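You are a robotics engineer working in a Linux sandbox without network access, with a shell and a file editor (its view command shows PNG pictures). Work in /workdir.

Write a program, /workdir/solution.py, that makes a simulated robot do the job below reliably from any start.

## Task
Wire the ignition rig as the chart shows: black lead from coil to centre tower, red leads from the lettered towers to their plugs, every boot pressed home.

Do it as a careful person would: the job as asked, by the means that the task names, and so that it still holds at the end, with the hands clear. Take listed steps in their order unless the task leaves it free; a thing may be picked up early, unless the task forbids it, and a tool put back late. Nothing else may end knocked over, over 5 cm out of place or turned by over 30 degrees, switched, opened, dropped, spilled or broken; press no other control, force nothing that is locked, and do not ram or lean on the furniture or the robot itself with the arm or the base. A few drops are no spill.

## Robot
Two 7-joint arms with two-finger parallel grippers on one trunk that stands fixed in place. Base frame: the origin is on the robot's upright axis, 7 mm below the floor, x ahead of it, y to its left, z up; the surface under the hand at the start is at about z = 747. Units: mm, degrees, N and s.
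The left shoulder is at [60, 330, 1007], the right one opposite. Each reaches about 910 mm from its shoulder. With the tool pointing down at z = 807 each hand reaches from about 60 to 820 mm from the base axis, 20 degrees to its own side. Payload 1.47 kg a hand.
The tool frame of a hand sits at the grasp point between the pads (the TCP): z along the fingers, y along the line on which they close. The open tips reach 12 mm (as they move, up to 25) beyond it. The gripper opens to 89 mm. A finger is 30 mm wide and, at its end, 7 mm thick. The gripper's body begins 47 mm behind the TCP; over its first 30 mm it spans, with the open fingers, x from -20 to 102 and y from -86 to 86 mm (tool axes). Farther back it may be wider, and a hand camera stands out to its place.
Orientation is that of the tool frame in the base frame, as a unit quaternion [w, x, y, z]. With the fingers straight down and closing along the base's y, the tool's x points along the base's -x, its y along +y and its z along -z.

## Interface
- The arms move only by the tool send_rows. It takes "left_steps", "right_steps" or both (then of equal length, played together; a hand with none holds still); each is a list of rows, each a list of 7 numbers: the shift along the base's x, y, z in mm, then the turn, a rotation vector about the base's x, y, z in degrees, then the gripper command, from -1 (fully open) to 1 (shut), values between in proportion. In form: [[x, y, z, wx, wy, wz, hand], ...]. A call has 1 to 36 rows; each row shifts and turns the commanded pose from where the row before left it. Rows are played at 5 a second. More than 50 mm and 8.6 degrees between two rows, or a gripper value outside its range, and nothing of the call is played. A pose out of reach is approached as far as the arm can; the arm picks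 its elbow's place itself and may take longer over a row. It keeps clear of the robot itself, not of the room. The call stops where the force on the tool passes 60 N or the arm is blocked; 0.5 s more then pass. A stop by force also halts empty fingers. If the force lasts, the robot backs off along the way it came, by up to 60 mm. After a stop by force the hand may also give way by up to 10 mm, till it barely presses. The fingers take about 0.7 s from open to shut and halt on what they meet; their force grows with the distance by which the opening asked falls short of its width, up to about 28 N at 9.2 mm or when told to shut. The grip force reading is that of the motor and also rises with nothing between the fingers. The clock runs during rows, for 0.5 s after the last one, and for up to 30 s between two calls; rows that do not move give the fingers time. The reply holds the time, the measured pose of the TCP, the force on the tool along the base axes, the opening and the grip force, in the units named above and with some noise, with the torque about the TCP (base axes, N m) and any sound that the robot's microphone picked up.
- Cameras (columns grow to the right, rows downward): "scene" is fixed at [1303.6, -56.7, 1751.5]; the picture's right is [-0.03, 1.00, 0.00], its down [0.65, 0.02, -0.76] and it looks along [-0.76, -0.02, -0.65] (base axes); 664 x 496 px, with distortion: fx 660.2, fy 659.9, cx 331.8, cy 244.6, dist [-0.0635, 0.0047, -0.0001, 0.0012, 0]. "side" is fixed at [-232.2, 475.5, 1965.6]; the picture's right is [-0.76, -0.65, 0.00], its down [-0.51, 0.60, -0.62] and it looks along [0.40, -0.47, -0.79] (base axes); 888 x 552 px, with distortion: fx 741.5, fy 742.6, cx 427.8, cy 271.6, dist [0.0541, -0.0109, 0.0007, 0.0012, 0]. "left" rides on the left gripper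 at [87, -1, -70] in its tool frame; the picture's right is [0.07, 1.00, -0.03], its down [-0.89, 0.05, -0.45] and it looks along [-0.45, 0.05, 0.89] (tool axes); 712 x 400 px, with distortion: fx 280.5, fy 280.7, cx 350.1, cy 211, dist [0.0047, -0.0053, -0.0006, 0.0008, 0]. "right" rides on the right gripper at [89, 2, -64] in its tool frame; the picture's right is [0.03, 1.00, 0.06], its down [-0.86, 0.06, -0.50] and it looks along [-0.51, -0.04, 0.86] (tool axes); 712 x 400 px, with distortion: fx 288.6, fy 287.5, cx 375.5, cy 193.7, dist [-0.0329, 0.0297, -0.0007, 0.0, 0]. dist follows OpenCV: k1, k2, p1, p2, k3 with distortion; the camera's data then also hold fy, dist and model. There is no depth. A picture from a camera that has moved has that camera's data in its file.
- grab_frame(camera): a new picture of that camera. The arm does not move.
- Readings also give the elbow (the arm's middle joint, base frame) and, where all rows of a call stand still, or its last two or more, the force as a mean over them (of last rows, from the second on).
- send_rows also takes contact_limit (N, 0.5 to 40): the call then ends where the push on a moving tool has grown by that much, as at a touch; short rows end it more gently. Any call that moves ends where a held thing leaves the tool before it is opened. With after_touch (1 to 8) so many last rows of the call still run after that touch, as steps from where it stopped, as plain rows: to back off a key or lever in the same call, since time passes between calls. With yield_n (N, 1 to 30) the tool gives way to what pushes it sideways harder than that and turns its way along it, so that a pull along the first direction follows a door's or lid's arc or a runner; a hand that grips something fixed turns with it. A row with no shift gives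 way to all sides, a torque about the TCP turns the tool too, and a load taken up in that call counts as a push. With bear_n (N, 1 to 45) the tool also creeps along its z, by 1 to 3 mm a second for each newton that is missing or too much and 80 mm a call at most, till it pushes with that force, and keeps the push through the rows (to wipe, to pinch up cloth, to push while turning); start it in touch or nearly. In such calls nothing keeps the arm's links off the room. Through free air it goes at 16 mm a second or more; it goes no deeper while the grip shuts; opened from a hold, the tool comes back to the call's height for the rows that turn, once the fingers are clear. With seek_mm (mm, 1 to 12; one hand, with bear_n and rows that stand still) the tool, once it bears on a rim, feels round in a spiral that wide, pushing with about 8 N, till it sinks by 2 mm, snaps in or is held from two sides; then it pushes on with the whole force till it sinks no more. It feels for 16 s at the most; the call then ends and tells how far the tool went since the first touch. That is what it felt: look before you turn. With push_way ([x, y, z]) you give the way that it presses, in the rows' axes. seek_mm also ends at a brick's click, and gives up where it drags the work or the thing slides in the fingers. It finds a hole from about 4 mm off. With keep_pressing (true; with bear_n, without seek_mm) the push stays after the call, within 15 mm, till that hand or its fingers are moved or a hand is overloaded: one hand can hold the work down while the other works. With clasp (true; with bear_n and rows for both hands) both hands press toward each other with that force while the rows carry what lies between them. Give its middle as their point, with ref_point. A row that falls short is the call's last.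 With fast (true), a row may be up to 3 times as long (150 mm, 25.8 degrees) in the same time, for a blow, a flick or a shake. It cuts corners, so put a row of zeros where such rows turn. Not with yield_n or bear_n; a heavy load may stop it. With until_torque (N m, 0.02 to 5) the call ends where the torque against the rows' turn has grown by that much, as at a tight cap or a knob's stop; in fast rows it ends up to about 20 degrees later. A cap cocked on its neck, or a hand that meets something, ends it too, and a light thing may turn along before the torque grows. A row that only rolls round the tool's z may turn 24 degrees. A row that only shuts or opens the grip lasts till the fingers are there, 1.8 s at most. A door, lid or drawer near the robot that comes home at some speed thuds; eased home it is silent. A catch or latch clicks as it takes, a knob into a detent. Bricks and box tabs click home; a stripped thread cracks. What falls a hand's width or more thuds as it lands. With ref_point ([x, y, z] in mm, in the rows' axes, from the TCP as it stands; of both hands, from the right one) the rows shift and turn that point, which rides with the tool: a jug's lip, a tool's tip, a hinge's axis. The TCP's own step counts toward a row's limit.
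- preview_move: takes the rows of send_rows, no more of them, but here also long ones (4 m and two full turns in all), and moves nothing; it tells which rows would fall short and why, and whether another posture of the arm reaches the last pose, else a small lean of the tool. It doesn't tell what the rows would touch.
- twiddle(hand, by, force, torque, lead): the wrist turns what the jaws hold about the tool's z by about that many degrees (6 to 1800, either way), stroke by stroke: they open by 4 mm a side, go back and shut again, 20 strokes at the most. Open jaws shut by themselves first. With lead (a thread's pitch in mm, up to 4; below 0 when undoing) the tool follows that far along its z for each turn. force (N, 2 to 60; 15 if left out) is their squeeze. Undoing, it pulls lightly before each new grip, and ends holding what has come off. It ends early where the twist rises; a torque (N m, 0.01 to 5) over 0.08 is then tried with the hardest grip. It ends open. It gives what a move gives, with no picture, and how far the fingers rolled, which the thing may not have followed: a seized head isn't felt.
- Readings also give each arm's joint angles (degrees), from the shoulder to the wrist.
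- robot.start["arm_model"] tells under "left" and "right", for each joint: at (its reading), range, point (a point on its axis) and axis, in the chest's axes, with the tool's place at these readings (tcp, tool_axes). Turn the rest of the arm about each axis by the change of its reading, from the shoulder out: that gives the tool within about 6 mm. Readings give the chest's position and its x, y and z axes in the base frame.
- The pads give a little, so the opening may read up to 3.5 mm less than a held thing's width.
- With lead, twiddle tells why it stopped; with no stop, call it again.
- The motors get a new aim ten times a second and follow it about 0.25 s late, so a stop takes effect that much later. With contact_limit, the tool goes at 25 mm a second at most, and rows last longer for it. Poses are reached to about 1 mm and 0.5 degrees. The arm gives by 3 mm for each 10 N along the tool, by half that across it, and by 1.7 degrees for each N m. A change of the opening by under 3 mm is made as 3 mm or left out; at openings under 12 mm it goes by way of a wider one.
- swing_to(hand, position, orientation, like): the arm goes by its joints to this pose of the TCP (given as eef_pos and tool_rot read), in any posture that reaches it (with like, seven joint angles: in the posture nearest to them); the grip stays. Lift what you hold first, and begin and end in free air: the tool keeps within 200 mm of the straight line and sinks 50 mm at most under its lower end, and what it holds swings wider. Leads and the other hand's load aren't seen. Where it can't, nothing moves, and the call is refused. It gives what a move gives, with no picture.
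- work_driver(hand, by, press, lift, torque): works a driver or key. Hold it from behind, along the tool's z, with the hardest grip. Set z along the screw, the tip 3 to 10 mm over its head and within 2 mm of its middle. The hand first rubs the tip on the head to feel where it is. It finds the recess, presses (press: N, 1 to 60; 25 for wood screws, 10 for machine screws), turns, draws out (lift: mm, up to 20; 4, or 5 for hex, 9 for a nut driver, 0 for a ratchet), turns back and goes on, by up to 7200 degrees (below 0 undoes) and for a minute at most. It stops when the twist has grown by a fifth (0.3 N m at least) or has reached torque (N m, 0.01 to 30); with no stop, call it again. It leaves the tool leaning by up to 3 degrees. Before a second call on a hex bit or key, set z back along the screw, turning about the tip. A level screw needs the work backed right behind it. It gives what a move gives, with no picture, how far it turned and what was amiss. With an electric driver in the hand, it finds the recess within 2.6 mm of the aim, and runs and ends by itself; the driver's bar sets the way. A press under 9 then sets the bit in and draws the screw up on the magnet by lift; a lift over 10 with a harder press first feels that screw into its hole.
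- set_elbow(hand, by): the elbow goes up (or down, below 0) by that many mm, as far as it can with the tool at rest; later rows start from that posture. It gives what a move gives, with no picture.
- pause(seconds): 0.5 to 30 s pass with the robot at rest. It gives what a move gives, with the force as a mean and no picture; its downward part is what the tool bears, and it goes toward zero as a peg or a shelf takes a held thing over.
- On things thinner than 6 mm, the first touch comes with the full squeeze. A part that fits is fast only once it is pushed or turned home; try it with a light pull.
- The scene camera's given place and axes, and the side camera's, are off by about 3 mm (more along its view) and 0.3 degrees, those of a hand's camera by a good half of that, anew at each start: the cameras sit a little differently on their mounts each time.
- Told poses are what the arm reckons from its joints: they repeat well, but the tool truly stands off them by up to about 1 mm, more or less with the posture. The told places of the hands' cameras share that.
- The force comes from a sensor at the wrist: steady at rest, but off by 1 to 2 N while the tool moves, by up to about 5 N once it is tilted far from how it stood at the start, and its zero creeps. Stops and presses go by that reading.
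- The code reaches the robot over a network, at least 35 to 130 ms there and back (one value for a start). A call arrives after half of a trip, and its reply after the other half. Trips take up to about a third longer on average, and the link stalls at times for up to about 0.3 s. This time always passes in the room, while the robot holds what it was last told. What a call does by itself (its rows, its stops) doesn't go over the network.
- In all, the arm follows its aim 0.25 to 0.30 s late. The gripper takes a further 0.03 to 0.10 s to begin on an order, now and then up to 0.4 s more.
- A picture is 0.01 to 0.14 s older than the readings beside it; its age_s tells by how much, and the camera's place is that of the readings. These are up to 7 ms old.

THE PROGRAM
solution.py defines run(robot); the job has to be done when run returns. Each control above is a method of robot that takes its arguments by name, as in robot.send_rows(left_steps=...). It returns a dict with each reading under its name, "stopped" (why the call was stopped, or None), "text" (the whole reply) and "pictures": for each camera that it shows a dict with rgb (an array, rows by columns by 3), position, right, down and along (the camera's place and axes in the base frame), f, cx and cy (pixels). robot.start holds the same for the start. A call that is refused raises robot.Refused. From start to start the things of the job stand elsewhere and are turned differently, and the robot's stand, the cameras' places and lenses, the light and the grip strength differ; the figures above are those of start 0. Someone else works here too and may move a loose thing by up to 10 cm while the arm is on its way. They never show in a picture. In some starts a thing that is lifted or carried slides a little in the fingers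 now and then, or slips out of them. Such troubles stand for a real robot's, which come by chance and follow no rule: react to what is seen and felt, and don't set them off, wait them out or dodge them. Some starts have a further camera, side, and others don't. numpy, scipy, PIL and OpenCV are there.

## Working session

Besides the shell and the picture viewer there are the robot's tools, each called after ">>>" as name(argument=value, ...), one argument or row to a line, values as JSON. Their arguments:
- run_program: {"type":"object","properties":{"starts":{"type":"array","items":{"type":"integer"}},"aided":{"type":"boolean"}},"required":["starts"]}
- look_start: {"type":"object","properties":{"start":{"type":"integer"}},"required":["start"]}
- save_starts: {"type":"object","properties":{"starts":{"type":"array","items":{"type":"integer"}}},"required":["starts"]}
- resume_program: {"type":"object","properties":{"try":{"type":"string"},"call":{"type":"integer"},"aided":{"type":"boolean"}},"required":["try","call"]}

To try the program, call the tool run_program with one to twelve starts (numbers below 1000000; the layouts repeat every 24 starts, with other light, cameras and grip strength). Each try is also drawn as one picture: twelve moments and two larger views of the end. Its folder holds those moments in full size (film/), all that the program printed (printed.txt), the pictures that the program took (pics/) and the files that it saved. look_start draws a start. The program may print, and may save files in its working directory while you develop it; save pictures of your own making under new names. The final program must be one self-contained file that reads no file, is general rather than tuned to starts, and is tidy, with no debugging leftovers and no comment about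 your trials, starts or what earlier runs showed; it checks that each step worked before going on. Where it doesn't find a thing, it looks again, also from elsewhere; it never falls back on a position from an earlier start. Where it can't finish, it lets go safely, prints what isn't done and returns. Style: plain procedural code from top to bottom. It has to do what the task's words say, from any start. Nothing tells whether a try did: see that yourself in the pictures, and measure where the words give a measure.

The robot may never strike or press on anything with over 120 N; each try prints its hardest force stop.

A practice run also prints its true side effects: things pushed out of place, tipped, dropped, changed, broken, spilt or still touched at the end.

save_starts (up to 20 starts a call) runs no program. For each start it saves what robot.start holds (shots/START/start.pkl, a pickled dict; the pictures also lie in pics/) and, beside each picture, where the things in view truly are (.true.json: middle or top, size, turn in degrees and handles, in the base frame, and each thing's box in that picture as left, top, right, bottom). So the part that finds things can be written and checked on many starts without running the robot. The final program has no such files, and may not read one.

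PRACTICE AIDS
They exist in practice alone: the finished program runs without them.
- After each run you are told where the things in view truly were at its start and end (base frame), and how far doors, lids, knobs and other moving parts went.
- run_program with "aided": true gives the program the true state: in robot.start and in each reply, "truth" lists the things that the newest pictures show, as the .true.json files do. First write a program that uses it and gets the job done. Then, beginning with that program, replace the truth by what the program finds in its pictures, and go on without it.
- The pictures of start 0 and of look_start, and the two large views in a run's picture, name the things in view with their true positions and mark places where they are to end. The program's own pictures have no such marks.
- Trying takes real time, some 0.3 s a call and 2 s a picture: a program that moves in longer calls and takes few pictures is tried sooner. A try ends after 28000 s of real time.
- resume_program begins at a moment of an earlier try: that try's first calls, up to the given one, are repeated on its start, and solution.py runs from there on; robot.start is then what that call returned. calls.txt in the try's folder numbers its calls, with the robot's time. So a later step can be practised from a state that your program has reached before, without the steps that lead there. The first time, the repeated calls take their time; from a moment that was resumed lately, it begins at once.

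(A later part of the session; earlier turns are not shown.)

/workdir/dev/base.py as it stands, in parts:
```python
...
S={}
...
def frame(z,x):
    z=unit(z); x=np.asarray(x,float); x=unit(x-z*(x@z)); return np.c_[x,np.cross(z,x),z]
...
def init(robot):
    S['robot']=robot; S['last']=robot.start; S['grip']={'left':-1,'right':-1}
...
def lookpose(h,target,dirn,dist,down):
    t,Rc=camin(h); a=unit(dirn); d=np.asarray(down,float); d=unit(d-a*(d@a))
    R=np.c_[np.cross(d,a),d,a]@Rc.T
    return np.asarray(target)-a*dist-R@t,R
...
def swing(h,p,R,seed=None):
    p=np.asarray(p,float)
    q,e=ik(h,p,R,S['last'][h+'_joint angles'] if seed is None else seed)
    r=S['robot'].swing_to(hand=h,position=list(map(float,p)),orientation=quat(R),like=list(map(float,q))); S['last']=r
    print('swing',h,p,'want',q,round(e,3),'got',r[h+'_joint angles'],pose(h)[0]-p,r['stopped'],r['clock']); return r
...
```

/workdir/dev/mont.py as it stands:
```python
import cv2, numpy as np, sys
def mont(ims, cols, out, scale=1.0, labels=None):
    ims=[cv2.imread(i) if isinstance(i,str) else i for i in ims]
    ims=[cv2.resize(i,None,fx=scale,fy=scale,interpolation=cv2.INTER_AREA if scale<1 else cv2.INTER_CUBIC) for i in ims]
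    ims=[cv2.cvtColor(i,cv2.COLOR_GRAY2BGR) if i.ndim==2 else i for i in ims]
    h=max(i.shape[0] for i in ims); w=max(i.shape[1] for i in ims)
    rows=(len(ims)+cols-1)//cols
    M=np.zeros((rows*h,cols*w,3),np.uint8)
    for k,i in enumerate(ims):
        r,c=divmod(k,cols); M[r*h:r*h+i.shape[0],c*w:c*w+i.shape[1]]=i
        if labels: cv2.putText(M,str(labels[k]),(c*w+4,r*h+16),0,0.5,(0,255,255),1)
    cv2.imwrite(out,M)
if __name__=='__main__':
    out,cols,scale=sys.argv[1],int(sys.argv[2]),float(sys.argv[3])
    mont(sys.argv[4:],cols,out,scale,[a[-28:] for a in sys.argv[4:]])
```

```bash
cd /workdir; head -100 runs/006_start2/printed.txt | sed "s/>> {'stopped': None, //" | cut -c1-230; P=runs/006_start2/pics; ls $P/*.png | xargs -n1 basename | tr '\n' ' '; python3 dev/mont.py v/a.png 2 1.4 $(ls $P/*right.png | sed -n '2,5p');  python3 dev/mont.py v/b.png 2 1 $(ls $P/*right.png | sed -n '6,8p') $(ls $P/*right.png | tail -1) $(ls $P/*side.png | tail -1) $(ls $P/*scene.png | tail -1)
```

```text
swing left [420. 120. 930.] want [ 30.2  -7.5   0.  131.6   0.   56.  120.2] 0.0 got [26.4, -7.5, 3.9, 131.5, 0.4, 56.0, 120.0] [-0.2 -0.4 -0.2] None 6.1
grip left 0.58 18.8 0.1 [0.1, 0.0, -0.1]
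swing right [ 414.1  -44.1 1031.8] want [ 125.9 -110.   -60.6  135.3  -74.9   75.7 -169. ] 0.417 got [133.7, -28.7, -109.3, 107.9, -147.2, -50.4, -94.3] [-0.5 -0.4 -0.1] None 11.5
   boots []
swing left [420. 120. 930.] want [ 30.2  -7.5  -0.  131.6   0.   56.   30.2] 0.0 got [30.7, -7.6, -0.2, 131.6, -0.4, 55.9, 30.6] [-0.1 -0.6 -0.1] None 14.1
   boots []
swing left [420.  50. 980.] want [ 37.9  -3.    0.  118.2   0.   64.8  37.9] 0.0 got [33.6, -3.0, 4.2, 118.1, 0.3, 65.0, 37.7] [-0.2  0.2  0.2] None 15.3
   boots []
swing left [420.  50. 980.] want [ 37.9  -3.    0.  118.2   0.   64.8 127.9] 0.0 got [30.4, -3.3, 7.4, 118.5, 0.5, 64.4, 127.6] [-0.4  0.1 -0.1] None 18.0
   boots []
[419.6  69.6 980.3]
[419.8  69.5 980.2]
[419.8, 69.5, 980.2]
[419.6  89.6 980.2]
[419.7  89.6 980. ]
[419.7, 89.6, 980.0]
[419.5 110.1 979.6]
[419.8 110.  979.8]
[419.8, 110.1, 979.8]
[419.6 129.8 979.8]
[419.7 129.6 979.9]
[419.7, 129.6, 979.9]
swing left [ 400.  350. 1000.] want [ -3.4 -26.4  -0.  136.7   0.   69.7  -3.4] 0.0 got [-3.4, -26.5, -0.1, 136.7, 0.2, 69.8, -3.7] [-0.4  0.1  0.3] None 37.8
swing right [ 438.9 -388.2  911. ] want [ -8.7 -12.4  -0.  139.8  -0.   52.6  61.1] 0.0 got [-7.7, -12.5, -1.1, 140.0, 0.0, 52.3, 61.1] [ 0.2 -0.  -0.3] None 42.8
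grip right 0.3 30.7 0.2 [-0.1, 0.0, 0.1]
move right [ 438.9 -388.2  791. ] err [-0.8  0.5 -0.1] 0.36 F [-0.2, 0.1, 0.4] w 30.7 q [-7.5, 3.3, -1.2, 146.8, -0.3, 30.0, 61.4] t 45.3 []
move right [ 438.9 -388.2  761. ] err [ 0.5 -0.6  0.2] 0.36 F [0.0, -0.3, -0.1] w 30.7 q [-7.6, 8.7, -1.1, 147.2, 0.3, 23.8, 60.8] t 47.2 []
   'clock': 47.2}
grip right 1 15.9 24.2 [-0.1, 0.0, 0.1]
   boots []
move right [ 438.9 -388.2  821. ] err [0.1 0.2 0.7] 0.0 F [0.0, 0.1, 0.0] w 15.9 q [-7.4, -1.7, -1.3, 146.1, -0.2, 35.3, 61.3] t 49.2 []
move right [ 522. -100.  824.] err [-0.1 -0.5  0. ] 0.25 F [-0.2, -0.6, 0.1] w 15.9 q [11.0, 20.4, 16.2, 116.6, -7.9, 44.1, 35.3] t 51.7 []
move right [ 561.9 -102.5  804. ] err [ 1.3  0.6 -0.6] 0.27 F [0.0, 0.1, 0.3] w 15.9 q [11.2, 28.6, 14.4, 107.9, -9.7, 44.9, 34.3] t 52.5 []
   boots [([557.0, -101.0, 784.0], 85.0, 90)]
STOP right stopped in row 5 (right hand): it sank and bears again, or is held from two sides; the commanded pose is now the measured one
   >> {'stopped': 'stopped in row 5 (right hand): it sank and bears again, or is held from two sides; the commanded pose is now the measured one', 'clock': 61.2, 'the right tool went since the first touch': [10.4, -1.3, 1.6], 'hea
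[24.9 -2.1  0.5] [-1.0, 0.1, 0.4] [0.01, -0.06, -0.02] 15.9
   boots [([579.0, -104.0, 786.0], 73.0, 84)]
0 [ 586.7 -104.6  804.4] [2.3, 0.9, -0.9] [0.02, -0.12, 0.02] 15.9    'clock': 62.5}
1 [ 586.6 -104.7  804.4] [6.3, 1.3, -2.9] [0.03, -0.16, 0.03] 15.9    'clock': 63.6}
2 [ 586.5 -104.7  804.4] [10.3, 2.5, -5.0] [0.05, -0.24, 0.05] 15.9    'clock': 64.8}
3 [ 585.1 -104.4  804.4] [12.0, 2.3, -5.3] [0.06, -0.27, 0.05] 15.9    'clock': 66.0}
4 [ 576.8 -103.9  804.4] [-0.3, -0.3, 0.1] [0.01, -0.01, 0.01] 15.9    'clock': 67.2, 'heard': 'pop'}
5 [ 575.1 -104.4  804.3] [-0.1, -0.3, 0.0] [0.01, -0.04, 0.03] 15.9    'clock': 68.4}
6 [ 573.4 -103.7  803.8] [0.1, -0.3, 0.0] [0.01, -0.02, 0.02] 15.9    'clock': 69.6}
7 [ 571.4 -103.4  804.2] [0.0, -0.2, 0.0] [-0.01, -0.02, 0.02] 15.9    'clock': 70.8}
8 [ 569.3 -103.8  803.7] [0.1, -0.3, 0.1] [0.01, 0.0, 0.02] 15.9    'clock': 72.0}
9 [ 567.1 -103.1  803.7] [0.2, -0.3, 0.1] [0.01, -0.02, 0.02] 15.9    'clock': 73.2}
10 [ 565.3 -103.5  803.6] [0.2, -0.2, 0.0] [0.0, 0.01, 0.03] 15.9    'clock': 74.4}
11 [ 563.3 -102.7  803.7] [0.1, -0.3, 0.0] [0.01, -0.01, 0.02] 15.9    'clock': 75.6}
12 [ 561.2 -103.3  803.6] [0.3, -0.3, 0.0] [0.01, 0.01, 0.02] 15.9    'clock': 76.8}
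13 [ 559.6 -102.7  803.6] [0.0, -0.4, 0.1] [0.03, -0.03, 0.01] 15.9    'clock': 78.0}
14 [ 557.1 -103.3  804.3] [0.2, -0.4, -0.1] [0.02, -0.01, 0.0] 15.9    'clock': 79.2}
15 [ 555.1 -103.   804. ] [0.2, -0.3, 0.1] [0.0, 0.0, 0.02] 15.9    'clock': 80.4}
16 [ 553.5 -102.5  803.9] [0.1, -0.3, 0.2] [0.0, -0.02, 0.02] 15.9    'clock': 81.6}
17 [ 551.6 -103.   803.8] [0.1, -0.2, 0.1] [-0.01, -0.01, 0.01] 15.9    'clock': 82.8}
18 [ 549.6 -102.3  803.9] [0.1, -0.4, 0.1] [0.02, -0.02, 0.01] 15.9    'clock': 83.9}
19 [ 547.7 -102.7  803.9] [0.2, -0.2, 0.2] [-0.01, -0.01, 0.02] 15.9    'clock': 85.1}
20 [ 545.4 -102.   803.5] [0.1, -0.3, 0.1] [0.0, 0.0, 0.01] 15.9    'clock': 86.3}
21 [ 543.6 -102.4  803.6] [0.1, -0.1, 0.1] [-0.01, -0.02, 0.01] 15.9    'clock': 87.5}
22 [ 541.6 -101.9  803.6] [0.0, -0.2, 0.1] [0.0, -0.03, 0.03] 15.9    'clock': 88.7}
23 [ 539.8 -102.4  804.6] [0.1, -0.4, 0.1] [0.01, -0.01, 0.02] 15.9    'clock': 89.9}
24 [ 537.3 -102.   804.5] [0.0, -0.3, 0.1] [0.01, -0.01, 0.03] 15.9    'clock': 91.1}
25 [ 535.4 -102.3  804.3] [0.1, -0.2, 0.1] [-0.01, -0.01, 0.02] 15.9    'clock': 92.3}
   boots [([527.0, -102.0, 786.0], 73.0, 84)]
move right [ 561.9 -102.5  804. ] err [0.2 0.6 0.5] 0.15 F [0.0, -0.4, 0.0] w 15.9 q [11.8, 28.1, 13.8, 108.4, -9.4, 44.6, 34.3] t 93.3 []
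   'clock': 96.9, 'heard': 'snap'}
[23.9 -2.  -0.7] [-35.7, -7.9, 14.6] [-0.17, 0.26, -0.14] 15.9
   boots [([579.0, -104.0, 785.0], 83.0, 89)]
grip right 0.3 31.6 0.1 [-0.1, 0.1, 0.3]
move right [ 585.8 -104.6  923.3] err [14.5 -0.1 -0.1] 1.79 F [0.1, 0.1, -0.2] w 31.6 q [11.0, 24.9, 14.2, 91.9, -6.5, 64.1, 30.2] t 100.0 []
   boots [([579.0, -104.0, 785.0], 84.0, 89)]
swing right [ 381.7 -378.5  911. ] want [ -8.5 -24.5  -0.  150.3  -0.   54.2  84.2] 0.0 got [-9.6, -24.5, 0.9, 150.4, 0.7, 54.0, 83.4] [ 0.1 -0.2 -0.1] None 102.8
grip right 0.3 31.6 0.1 [0.0, 0.0, 0.4]
move right [ 381.7 -378.5  791. ] err [-0.  -0.4  0.3] 0.37 F [0.1, -0.2, 0.2] w 31.6 q [-10.2, -6.2, 1.8, 158.2, -0.2, 28.1, 84.7] t 105.5 []
move right [ 381.7 -378.5  761. ] err [0.5 0.6 0.1] 0.29 F [0.0, 0.0, 0.3] w 31.6 q [-10.3, 0.4, 1.8, 158.5, -0.8, 21.2, 84.9] t 107.3 []
   'clock': 107.3}
grip right 1 15.9 24.8 [0.1, 0.0, 0.4]
   boots [([579.0, -104.0, 785.0], 84.0, 89)]
move right [ 381.7 -378.5  821. ] err [-0.9 -0.6 -0.2] 0.41 F [0.1, 0.0, -0.3] w 15.9 q [-10.0, -12.2, 1.4, 157.3, 0.8, 34.9, 83.3] t 109.4 []
move right [ 518.8 -154.7  823.7] err [ 0.4  1.  -0.2] 0.36 F [0.2, -0.4, 0.1] w 16.5 q [6.3, 16.2, 15.2, 122.7, -6.7, 41.6, 29.5] t 112.4 []
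move right [ 558.7 -157.2  803.7] err [ 0.8 -0.   0. ] 0.41 F [0.1, 0.1, 0.4] w 16.5 q [5.9, 24.5, 13.9, 114.2, -7.9, 42.3, 27.9] t 113.2 []
   boots [([553.0, -157.0, 784.0], 85.0, 90), ([579.0, -104.0, 785.0], 84.0, 89)]
STOP right stopped in row 5 (right hand): it sank and bears again, or is held from two sides; the commanded pose is now the measured one
   >> {'stopped': 'stopped in row 5 (right hand): it sank and bears again, or is held from two sides; the commanded pose is now the measured one', 'clock': 122.4, 'the right tool went since the first touch': [10.9, -1.3, 1.4], 'he
[25.1 -2.7  0.4] [-3.8, -0.6, 0.4] [0.01, 0.0, -0.06] 15.9
   boots [([575.0, -159.0, 786.0], 75.0, 84), ([579.0, -104.0, 785.0], 84.0, 89)]
grip right 0.3 31.6 0.1 [-0.1, -0.2, 0.0]
move right [ 583.9 -159.9  924.2] err [ 0.1 -0.1 -1.1] 0.16 F [0.1, -0.2, -0.6] w 31.6 q [5.6, 22.3, 14.3, 94.7, -4.7, 69.0, 23.6] t 125.1 []
   boots [([575.0, -159.0, 786.0], 78.0, 86), ([579.0, -104.0, 785.0], 84.0, 89)]
swing right [ 331.5 -306.5  911. ] want [  5.  -37.2   0.  159.   -0.   58.3 100.5] 0.0 got [4.3, -37.3, 0.6, 158.9, 0.4, 58.4, 99.9] [-0.2 -0.1  0.1] None 127.5
grip right 0.3 31.6 0.1 [0.0, -0.3, 0.2]
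move right [ 331.5 -306.5  791. ] err [-0.1 -0.1  0.5] 0.12 F [-0.1, -0.1, 0.3] w 31.6 q [3.5, -16.7, 1.6, 168.3, 1.1, 28.5, 99.5] t 129.4 []
STOP right stopped in row 1 (right hand): the force on the tool changed by as much as was asked; the commanded pose now lies on the row's line, as far along as the tool got
move right [ 331.5 -306.5  761. ] err [ 0.7 -0.5  1.9] 0.16 F [-0.1, -0.1, 0.2] w 31.6 q [3.2, -8.9, 1.9, 168.7, 1.0, 20.2, 99.5] t 131.6 []
   >> {'stopped': "stopped in row 1 (right hand): the force on the tool changed by as much as was asked; the commanded pose now lies on the row's line, as far along as the tool got", 'clock': 131.6, 'stopped in row 1 (right hand)'
grip right 1 15.9 24.8 [-0.1, -0.4, 0.6]
   boots [([575.0, -159.0, 786.0], 78.0, 86), ([579.0, -104.0, 785.0], 84.0, 89)]
move right [ 331.5 -306.5  821. ] err [-0.4  0.7  0.8] 0.0 F [0.1, 0.2, -0.1] w 15.9 q [3.3, -24.1, 2.3, 167.2, 1.2, 36.9, 99.8] t 134.0 []
move right [ 515.1 -209.7  823.7] err [-0.4  0.2 -0.4] 0.36 F [-0.1, -0.2, 0.1] w 16.5 q [11.6, 12.4, 3.4, 127.5, -1.4, 40.1, 19.7] t 137.0 []
000_left.png 000_right.png 000_scene.png 000_side.png 006_right.png 008_right.png 010_right.png 013_right.png 036_right.png 041_right.png 042_side.png 045_right.png 077_right.png 081_right.png 084_side.png 092_right.png 096_right.png 097_side.png 100_right.png 103_side.png 110_right.png 115_right.png 116_side.png 118_right.png 122_side.png 129_right.png 133_right.png 134_side.png 137_right.png 140_side.png 142_side.png 143_scene.png 
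```

View /workdir/v/a.png

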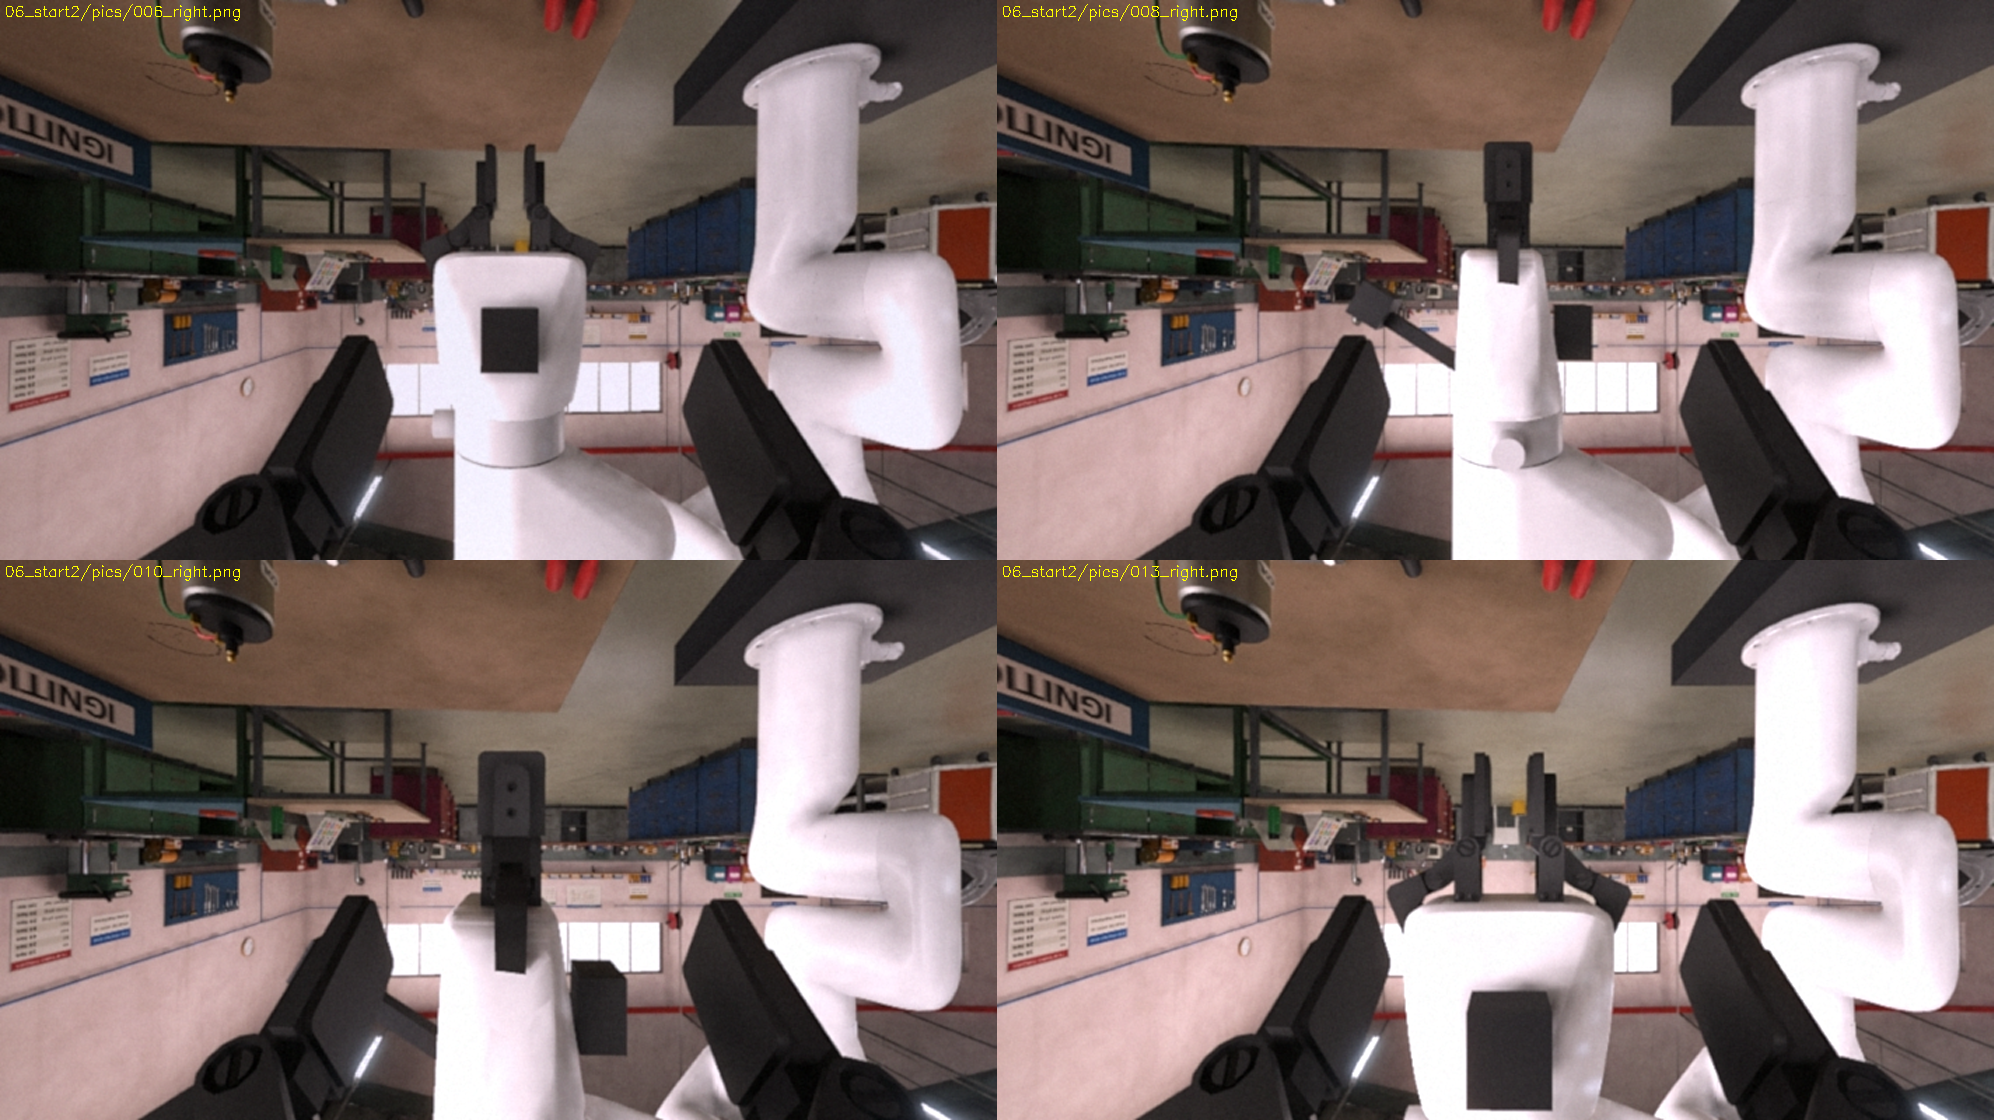

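View /workdir/v/b.png

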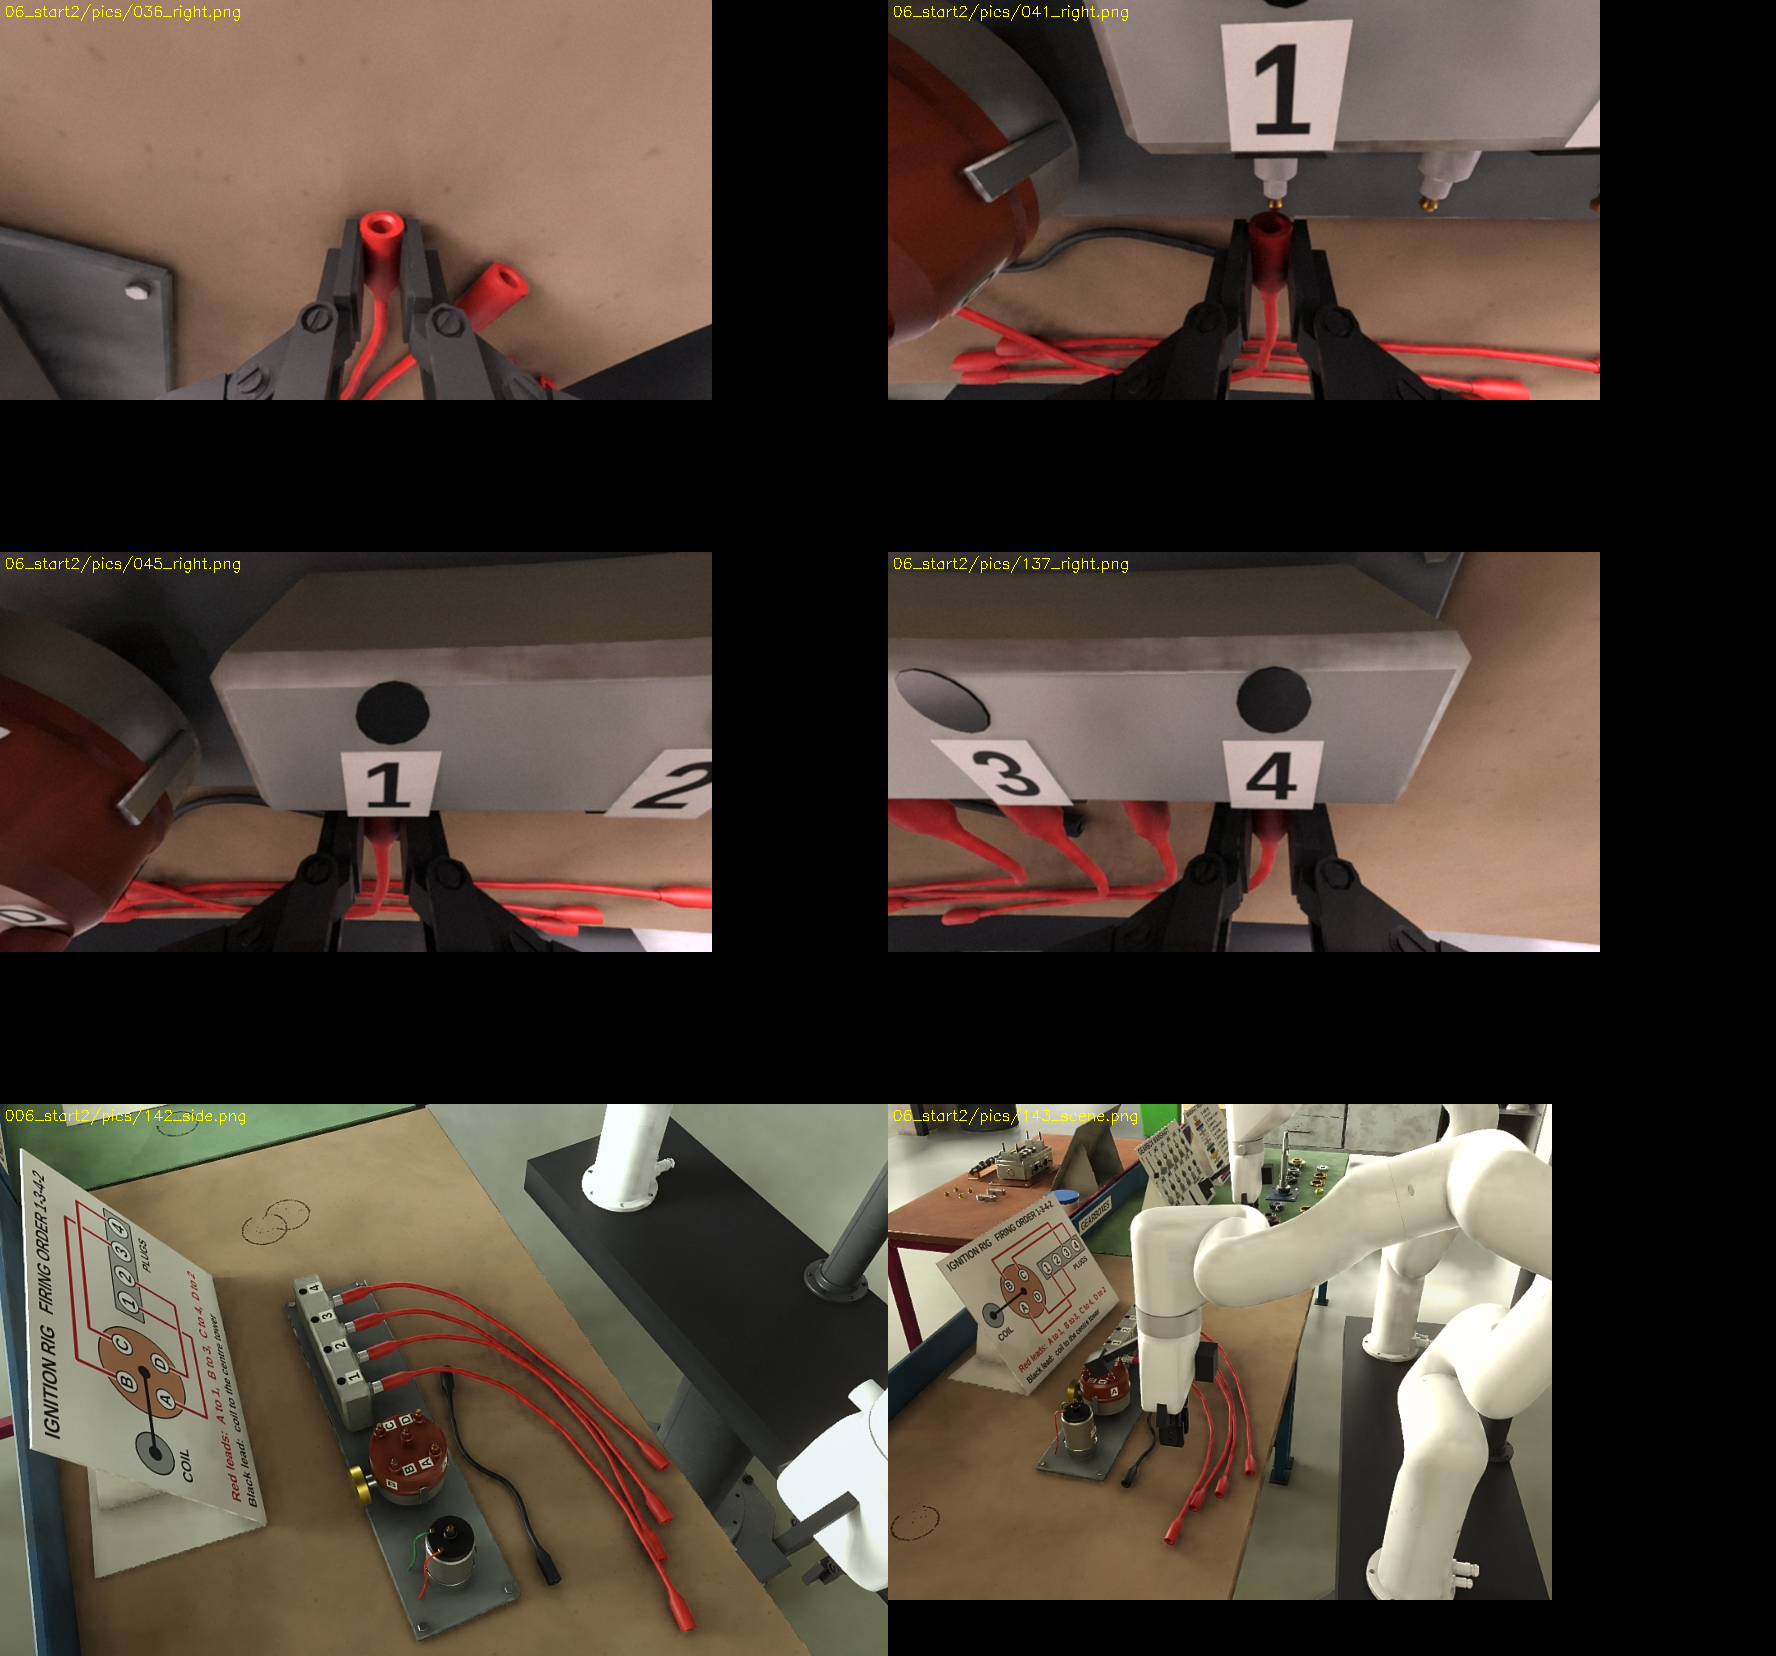

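```bash
cd /workdir; cat dev/base.py > solution.py; cat >> solution.py <<'E'
def run(robot):
    init(robot)
    out=[]
    for h,s in (('left',1),('right',-1)):
        swing(h,[330,s*470,1060],frame([0.2,0,-1],[1,0,0]),[0,0,0,110,0,80,0])
    for h,s in (('left',1),('right',-1)):
        for c,t in (((620,300,1130),(500,230)),((640,60,1130),(560,60)),((370,60,1130),(370,60)),((400,320,1130),(310,250))):
            c=np.array([c[0],s*c[1]-20,c[2]]); t=np.array([t[0],s*t[1]-20,740])
            p,R=lookpose(h,t,t-c,np.linalg.norm(t-c),[-1,0,0])
            swing(h,p,R); r=robot.grab_frame(camera=h)
            out.append((h,r['pictures'][h],{k:v for k,v in S['last'].items() if k not in('truth','pictures')},r['truth']))
        swing(h,[330,s*470,1060],frame([0.2,0,-1],[1,0,0]))
    pickle.dump((robot.start,out),open('survey.pkl','wb'))
    print(' '*3000)
E
```

```text
(no output)
```

>>> run_program(
  starts=[0,1,4,6,13,15,16,18,21],
  aided=true,
)

```text
start 0: the program ran to its end; ended at 27 s after 20 calls; force stops 0; side effects: none; picture: runs/007_start0/film.png
truly, at the start (base frame, mm): black ignition lead middle [418.0, 20.0, 752.0]; black lead boot middle [431.0, 171.0, 756.0], turned -2.0 degrees; black lead boot middle [391.0, -127.0, 756.0], turned -5.0 degrees; red ignition lead middle [271.0, -102.0, 751.0]; red lead boot middle [229.0, 142.0, 756.0], turned 21.0 degrees; red lead boot middle [219.0, -348.0, 756.0], turned -19.0 degrees; red ignition lead middle [334.0, -7.0, 752.0]; red lead boot middle [393.0, 231.0, 756.0], turned -8.0 degrees; red lead boot middle [334.0, -259.0, 757.0], turned -1.0 degrees; red ignition lead middle [333.0, -169.0, 754.0]; red lead boot middle [233.0, 63.0, 756.0], turned 32.0 degrees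; red lead boot middle [366.0, -421.0, 756.0], turned 180.0 degrees; red ignition lead middle [464.0, 27.0, 751.0]; red lead boot middle [470.0, 283.0, 756.0], turned 10.0 degrees; red lead boot middle [424.0, -226.0, 756.0], turned -22.0 degrees; wiring chart middle [709.0, -256.0, 882.0], turned -92.0 degrees
truly, at the end (base frame, mm): black ignition lead middle [418.0, 20.0, 752.0]; black lead boot middle [431.0, 171.0, 756.0], turned -2.0 degrees; black lead boot middle [391.0, -127.0, 756.0], turned -5.0 degrees; red ignition lead middle [271.0, -102.0, 751.0]; red lead boot middle [229.0, 142.0, 756.0], turned 21.0 degrees; red lead boot middle [219.0, -348.0, 756.0], turned -19.0 degrees; red ignition lead middle [334.0, -7.0, 752.0]; red lead boot middle [393.0, 231.0, 756.0], turned -8.0 degrees; red lead boot middle [334.0, -259.0, 757.0], turned -1.0 degrees; red ignition lead middle [333.0, -169.0, 754.0]; red lead boot middle [233.0, 63.0, 756.0], turned 32.0 degrees; red lead boot middle [366.0, -421.0, 756.0], turned 180.0 degrees; red ignition lead middle [464.0, 27.0, 751.0]; red lead boot middle [470.0, 283.0, 756.0], turned 10.0 degrees; red lead boot middle [424.0, -226.0, 756.0], turned -22.0 degrees

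start 1: the program ran to its end; ended at 27 s after 20 calls; force stops 0; side effects: none; picture: runs/007_start1/film.png
truly, at the start (base frame, mm): black ignition lead middle [588.0, 102.0, 759.0]; black lead boot middle [663.0, 233.0, 760.0], turned -38.0 degrees; black lead boot middle [494.0, -17.0, 759.0], turned -42.0 degrees; red ignition lead middle [320.0, -31.0, 754.0]; red lead boot middle [402.0, 208.0, 759.0], turned -26.0 degrees; red lead boot middle [308.0, -283.0, 759.0], turned 9.0 degrees; red ignition lead middle [375.0, 24.0, 757.0]; red lead boot middle [406.0, 273.0, 759.0], turned -41.0 degrees; red lead boot middle [357.0, -231.0, 759.0], turned -9.0 degrees; red ignition lead middle [558.0, -156.0, 761.0]; red lead boot middle [519.0, 86.0, 760.0], turned 12.0 degrees; red lead boot middle [465.0, -371.0, 760.0], turned -65.0 degrees; red ignition lead middle [455.0, 0.0, 754.0]; red lead boot middle [498.0, 253.0, 759.0], turned -10.0 degrees; red lead boot middle [407.0, -253.0, 759.0], turned -10.0 degrees
truly, at the end (base frame, mm): black ignition lead middle [588.0, 102.0, 759.0]; black lead boot middle [663.0, 233.0, 760.0], turned -38.0 degrees; black lead boot middle [494.0, -17.0, 759.0], turned -42.0 degrees; red ignition lead middle [320.0, -31.0, 754.0]; red lead boot middle [402.0, 208.0, 759.0], turned -26.0 degrees; red lead boot middle [308.0, -283.0, 759.0], turned 9.0 degrees; red ignition lead middle [375.0, 24.0, 757.0]; red lead boot middle [406.0, 273.0, 759.0], turned -41.0 degrees; red lead boot middle [357.0, -231.0, 759.0], turned -9.0 degrees; red ignition lead middle [558.0, -156.0, 761.0]; red lead boot middle [519.0, 86.0, 760.0], turned 12.0 degrees; red lead boot middle [465.0, -371.0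, 760.0], turned -65.0 degrees; red ignition lead middle [455.0, 0.0, 754.0]; red lead boot middle [498.0, 253.0, 759.0], turned -10.0 degrees; red lead boot middle [407.0, -253.0, 759.0], turned -10.0 degrees

start 4: the program ran to its end; ended at 28 s after 20 calls; force stops 0; side effects: none; picture: runs/007_start4/film.png
truly, at the start (base frame, mm): black ignition lead middle [605.0, 152.0, 755.0]; black lead boot middle [597.0, 297.0, 759.0], turned -11.0 degrees; black lead boot middle [606.0, 6.0, 759.0], turned -13.0 degrees; red ignition lead middle [359.0, -111.0, 753.0]; red lead boot middle [422.0, 138.0, 759.0], turned -19.0 degrees; red lead boot middle [328.0, -366.0, 759.0], turned 3.0 degrees; red ignition lead middle [460.0, 49.0, 754.0]; red lead boot middle [419.0, 300.0, 759.0], turned 10.0 degrees; red lead boot middle [431.0, -201.0, 759.0], turned -21.0 degrees; red ignition lead middle [477.0, -94.0, 756.0]; red lead boot middle [538.0, 156.0, 760.0], turned -27.0 degrees; red lead boot middle [428.0, -347.0, 759.0], turned -10.0 degrees; red ignition lead middle [514.0, 29.0, 754.0]; red lead boot middle [482.0, 284.0, 759.0], turned 5.0 degrees; red lead boot middle [538.0, -228.0, 759.0], turned 5.0 degrees
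truly, at the end (base frame, mm): black ignition lead middle [605.0, 152.0, 755.0]; black lead boot middle [597.0, 297.0, 759.0], turned -11.0 degrees; black lead boot middle [606.0, 6.0, 759.0], turned -13.0 degrees; red ignition lead middle [359.0, -111.0, 753.0]; red lead boot middle [422.0, 138.0, 759.0], turned -19.0 degrees; red lead boot middle [328.0, -366.0, 759.0], turned 3.0 degrees; red ignition lead middle [460.0, 49.0, 754.0]; red lead boot middle [419.0, 300.0, 759.0], turned 10.0 degrees; red lead boot middle [431.0, -201.0, 759.0], turned -21.0 degrees; red ignition lead middle [477.0, -94.0, 756.0]; red lead boot middle [538.0, 156.0, 760.0], turned -27.0 degrees; red lead boot middle [428.0, -347.0, 759.0], turned -10.0 degrees; red ignition lead middle [514.0, 29.0, 754.0]; red lead boot middle [482.0, 284.0, 759.0], turned 5.0 degrees; red lead boot middle [538.0, -228.0, 759.0], turned 5.0 degrees

start 6: the program ran to its end; ended at 27 s after 20 calls; force stops 0; side effects: none; picture: runs/007_start6/film.png
truly, at the start (base frame, mm): black ignition lead middle [457.0, 3.0, 743.0]; black lead boot middle [494.0, 148.0, 741.0], turned 166.0 degrees; black lead boot middle [437.0, -146.0, 741.0], turned -8.0 degrees; red ignition lead middle [347.0, 7.0, 737.0]; red lead boot middle [321.0, 261.0, 741.0], turned 2.0 degrees; red lead boot middle [379.0, -246.0, 741.0], turned 2.0 degrees; red ignition lead middle [449.0, 25.0, 737.0]; red lead boot middle [387.0, 272.0, 741.0], turned 12.0 degrees; red lead boot middle [530.0, -217.0, 741.0], turned 24.0 degrees; red ignition lead middle [418.0, -168.0, 737.0]; red lead boot middle [373.0, 84.0, 741.0], turned 10.0 degrees; red lead boot middle [458.0, -420.0, 741.0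], turned 10.0 degrees; red ignition lead middle [442.0, -71.0, 737.0]; red lead boot middle [379.0, 176.0, 741.0], turned 14.0 degrees; red lead boot middle [493.0, -321.0, 741.0], turned 8.0 degrees
truly, at the end (base frame, mm): black ignition lead middle [457.0, 3.0, 743.0]; black lead boot middle [494.0, 148.0, 741.0], turned 166.0 degrees; black lead boot middle [437.0, -146.0, 741.0], turned -8.0 degrees; red ignition lead middle [347.0, 7.0, 737.0]; red lead boot middle [321.0, 261.0, 741.0], turned 2.0 degrees; red lead boot middle [379.0, -246.0, 741.0], turned 2.0 degrees; red ignition lead middle [449.0, 25.0, 737.0]; red lead boot middle [387.0, 272.0, 741.0], turned 12.0 degrees; red lead boot middle [530.0, -217.0, 741.0], turned 24.0 degrees; red ignition lead middle [418.0, -168.0, 737.0]; red lead boot middle [373.0, 84.0, 741.0], turned 10.0 degrees; red lead boot middle [458.0, -420.0, 741.0], turned 10.0 degrees; red ignition lead middle [442.0, -71.0, 737.0]; red lead boot middle [379.0, 176.0, 741.0], turned 14.0 degrees; red lead boot middle [493.0, -321.0, 741.0], turned 8.0 degrees

start 13: the program ran to its end; ended at 29 s after 20 calls; force stops 0; side effects: none; picture: runs/007_start13/film.png
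truly, at the start (base frame, mm): black ignition lead middle [493.0, 129.0, 751.0]; black lead boot middle [501.0, 280.0, 755.0], turned -7.0 degrees; black lead boot middle [471.0, -20.0, 755.0], turned -15.0 degrees; red ignition lead middle [318.0, -99.0, 750.0]; red lead boot middle [326.0, 156.0, 755.0], turned 5.0 degrees; red lead boot middle [301.0, -355.0, 755.0], turned -2.0 degrees; red ignition lead middle [363.0, 56.0, 754.0]; red lead boot middle [404.0, 291.0, 756.0], turned -149.0 degrees; red lead boot middle [217.0, -146.0, 751.0], turned -51.0 degrees; red ignition lead middle [369.0, -53.0, 750.0]; red lead boot middle [401.0, 203.0, 755.0], turned -8.0 degrees; red lead boot middle [335.0, -308.0, 755.0], turned -7.0 degrees; red ignition lead middle [475.0, -43.0, 754.0]; red lead boot middle [583.0, 180.0, 763.0], turned 140.0 degrees; red lead boot middle [464.0, -292.0, 755.0], turned 8.0 degrees; wiring chart middle [749.0, -341.0, 888.0], turned -109.0 degrees
truly, at the end (base frame, mm): black ignition lead middle [493.0, 129.0, 751.0]; black lead boot middle [501.0, 280.0, 755.0], turned -7.0 degrees; black lead boot middle [471.0, -20.0, 755.0], turned -15.0 degrees; red ignition lead middle [318.0, -99.0, 750.0]; red lead boot middle [326.0, 156.0, 755.0], turned 5.0 degrees; red lead boot middle [301.0, -355.0, 755.0], turned -2.0 degrees; red ignition lead middle [363.0, 56.0, 754.0]; red lead boot middle [404.0, 291.0, 756.0], turned -149.0 degrees; red lead boot middle [217.0, -146.0, 751.0], turned -51.0 degrees; red ignition lead middle [369.0, -53.0, 750.0]; red lead boot middle [401.0, 203.0, 755.0], turned -8.0 degrees; red lead boot middle [335.0, -308.0, 755.0], turned -7.0 degrees; red ignition lead middle [475.0, -43.0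, 754.0]; red lead boot middle [583.0, 180.0, 763.0], turned 140.0 degrees; red lead boot middle [464.0, -292.0, 755.0], turned 8.0 degrees

start 15: the program ran to its end; ended at 28 s after 20 calls; force stops 0; side effects: none; picture: runs/007_start15/film.png
truly, at the start (base frame, mm): black ignition lead middle [432.0, 83.0, 749.0]; black lead boot middle [406.0, 231.0, 751.0], turned 13.0 degrees; black lead boot middle [448.0, -67.0, 751.0], turned 170.0 degrees; red ignition lead middle [262.0, -56.0, 745.0]; red lead boot middle [268.0, 201.0, 750.0], turned -1.0 degrees; red lead boot middle [232.0, -308.0, 750.0], turned -29.0 degrees; red ignition lead middle [298.0, 50.0, 745.0]; red lead boot middle [305.0, 307.0, 750.0], turned -2.0 degrees; red lead boot middle [288.0, -207.0, 750.0], turned -1.0 degrees; red ignition lead middle [334.0, -15.0, 745.0]; red lead boot middle [328.0, 242.0, 750.0], turned 1.0 degrees; red lead boot middle [336.0, -272.0, 750.0], turned 1.0 degrees; red ignition lead middle [424.0, 127.0, 745.0]; red lead boot middle [465.0, 381.0, 750.0], turned -10.0 degrees; red lead boot middle [382.0, -127.0, 750.0], turned -9.0 degrees; wiring chart middle [761.0, -187.0, 883.0], turned -96.0 degrees
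truly, at the end (base frame, mm): black ignition lead middle [432.0, 83.0, 749.0]; black lead boot middle [406.0, 231.0, 751.0], turned 13.0 degrees; black lead boot middle [448.0, -67.0, 751.0], turned 170.0 degrees; red ignition lead middle [262.0, -56.0, 745.0]; red lead boot middle [268.0, 201.0, 750.0], turned -1.0 degrees; red lead boot middle [232.0, -308.0, 750.0], turned -29.0 degrees; red ignition lead middle [298.0, 50.0, 745.0]; red lead boot middle [305.0, 307.0, 750.0], turned -2.0 degrees; red lead boot middle [288.0, -207.0, 750.0], turned -1.0 degrees; red ignition lead middle [334.0, -15.0, 745.0]; red lead boot middle [328.0, 242.0, 750.0], turned 1.0 degrees; red lead boot middle [336.0, -272.0, 750.0], turned 1.0 degrees; red ignition lead middle [424.0, 127.0, 745.0]; red lead boot middle [465.0, 381.0, 750.0], turned -10.0 degrees; red lead boot middle [382.0, -127.0, 750.0], turned -9.0 degrees

start 16: the program ran to its end; ended at 27 s after 20 calls; force stops 0; side effects: none; picture: runs/007_start16/film.png
truly, at the start (base frame, mm): black ignition lead middle [583.0, -41.0, 745.0]; black lead boot middle [509.0, 91.0, 745.0], turned 28.0 degrees; black lead boot middle [631.0, -183.0, 746.0], turned 2.0 degrees; red ignition lead middle [541.0, -148.0, 743.0]; red lead boot middle [424.0, 80.0, 745.0], turned 16.0 degrees; red lead boot middle [655.0, -377.0, 745.0], turned -153.0 degrees; red ignition lead middle [475.0, -3.0, 745.0]; red lead boot middle [388.0, 237.0, 745.0], turned 23.0 degrees; red lead boot middle [529.0, -253.0, 745.0], turned 3.0 degrees; red ignition lead middle [519.0, -133.0, 740.0]; red lead boot middle [463.0, 118.0, 745.0], turned 12.0 degrees; red lead boot middle [570.0, -385.0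, 745.0], turned 12.0 degrees; red ignition lead middle [574.0, 0.0, 740.0]; red lead boot middle [479.0, 239.0, 745.0], turned 21.0 degrees; red lead boot middle [665.0, -240.0, 745.0], turned 20.0 degrees
truly, at the end (base frame, mm): black ignition lead middle [583.0, -41.0, 745.0]; black lead boot middle [509.0, 91.0, 745.0], turned 28.0 degrees; black lead boot middle [631.0, -183.0, 746.0], turned 2.0 degrees; red ignition lead middle [541.0, -148.0, 743.0]; red lead boot middle [424.0, 80.0, 745.0], turned 16.0 degrees; red lead boot middle [655.0, -377.0, 745.0], turned -153.0 degrees; red ignition lead middle [475.0, -3.0, 745.0]; red lead boot middle [388.0, 237.0, 745.0], turned 23.0 degrees; red lead boot middle [529.0, -253.0, 745.0], turned 3.0 degrees; red ignition lead middle [519.0, -133.0, 740.0]; red lead boot middle [463.0, 118.0, 745.0], turned 12.0 degrees; red lead boot middle [570.0, -385.0, 745.0], turned 12.0 degrees; red ignition lead middle [574.0, 0.0, 740.0]; red lead boot middle [479.0, 239.0, 745.0], turned 21.0 degrees; red lead boot middle [665.0, -240.0, 745.0], turned 20.0 degrees

start 18: the program ran to its end; ended at 25 s after 20 calls; force stops 0; side effects: none; picture: runs/007_start18/film.png
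truly, at the start (base frame, mm): black ignition lead middle [608.0, 37.0, 746.0]; black lead boot middle [582.0, 184.0, 748.0], turned -27.0 degrees; black lead boot middle [612.0, -111.0, 746.0], turned -3.0 degrees; red ignition lead middle [445.0, -45.0, 742.0]; red lead boot middle [443.0, 201.0, 746.0], turned 14.0 degrees; red lead boot middle [358.0, -277.0, 746.0], turned -32.0 degrees; red ignition lead middle [565.0, 16.0, 748.0]; red lead boot middle [521.0, 265.0, 747.0], turned -161.0 degrees; red lead boot middle [654.0, -219.0, 754.0], turned -150.0 degrees; red ignition lead middle [556.0, -171.0, 743.0]; red lead boot middle [529.0, 82.0, 746.0], turned -175.0 degrees; red lead boot middle [597.0, -423.0, 746.0], turned 7.0 degrees; red ignition lead middle [568.0, -17.0, 745.0]; red lead boot middle [602.0, 235.0, 746.0], turned -6.0 degrees; red lead boot middle [507.0, -264.0, 746.0], turned 167.0 degrees
truly, at the end (base frame, mm): black ignition lead middle [608.0, 37.0, 746.0]; black lead boot middle [582.0, 184.0, 748.0], turned -27.0 degrees; black lead boot middle [612.0, -111.0, 746.0], turned -3.0 degrees; red ignition lead middle [445.0, -45.0, 742.0]; red lead boot middle [443.0, 201.0, 746.0], turned 14.0 degrees; red lead boot middle [358.0, -277.0, 746.0], turned -32.0 degrees; red ignition lead middle [565.0, 16.0, 748.0]; red lead boot middle [521.0, 265.0, 747.0], turned -161.0 degrees; red lead boot middle [654.0, -219.0, 754.0], turned -150.0 degrees; red ignition lead middle [556.0, -171.0, 743.0]; red lead boot middle [529.0, 82.0, 746.0], turned -175.0 degrees; red lead boot middle [597.0, -423.0, 746.0], turned 7.0 degrees; red ignition lead middle [568.0, -17.0, 745.0]; red lead boot middle [602.0, 235.0, 746.0], turned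 -6.0 degrees; red lead boot middle [507.0, -264.0, 746.0], turned 167.0 degrees

start 21: the program ran to its end; ended at 28 s after 20 calls; force stops 0; side effects: none; picture: runs/007_start21/film.png
truly, at the start (base frame, mm): black ignition lead middle [483.0, 103.0, 743.0]; black lead boot middle [494.0, 244.0, 746.0], turned 2.0 degrees; black lead boot middle [476.0, -41.0, 746.0], turned 0.0 degrees; red ignition lead middle [248.0, -98.0, 742.0]; red lead boot middle [267.0, 156.0, 746.0], turned -5.0 degrees; red lead boot middle [224.0, -352.0, 746.0], turned -5.0 degrees; red ignition lead middle [382.0, 85.0, 742.0]; red lead boot middle [356.0, 336.0, 746.0], turned 14.0 degrees; red lead boot middle [371.0, -169.0, 746.0], turned -3.0 degrees; red ignition lead middle [468.0, 34.0, 753.0]; red lead boot middle [469.0, 285.0, 746.0], turned -10.0 degrees; red lead boot middle [526.0, -204.0, 798.0], turned 53.0 degrees; red ignition lead middle [398.0, -84.0, 742.0]; red lead boot middle [403.0, 170.0, 746.0], turned -1.0 degrees; red lead boot middle [389.0, -339.0, 746.0], turned 0.0 degrees
truly, at the end (base frame, mm): black ignition lead middle [483.0, 103.0, 743.0]; black lead boot middle [494.0, 244.0, 746.0], turned 2.0 degrees; black lead boot middle [476.0, -41.0, 746.0], turned 0.0 degrees; red ignition lead middle [248.0, -98.0, 742.0]; red lead boot middle [267.0, 156.0, 746.0], turned -5.0 degrees; red lead boot middle [224.0, -352.0, 746.0], turned -5.0 degrees; red ignition lead middle [382.0, 85.0, 742.0]; red lead boot middle [356.0, 336.0, 746.0], turned 14.0 degrees; red lead boot middle [371.0, -169.0, 746.0], turned -3.0 degrees; red ignition lead middle [468.0, 34.0, 753.0]; red lead boot middle [469.0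, 285.0, 746.0], turned -10.0 degrees; red lead boot middle [526.0, -204.0, 798.0], turned 53.0 degrees; red ignition lead middle [398.0, -84.0, 742.0]; red lead boot middle [403.0, 170.0, 746.0], turned -1.0 degrees; red lead boot middle [389.0, -339.0, 746.0], turned 0.0 degrees
```

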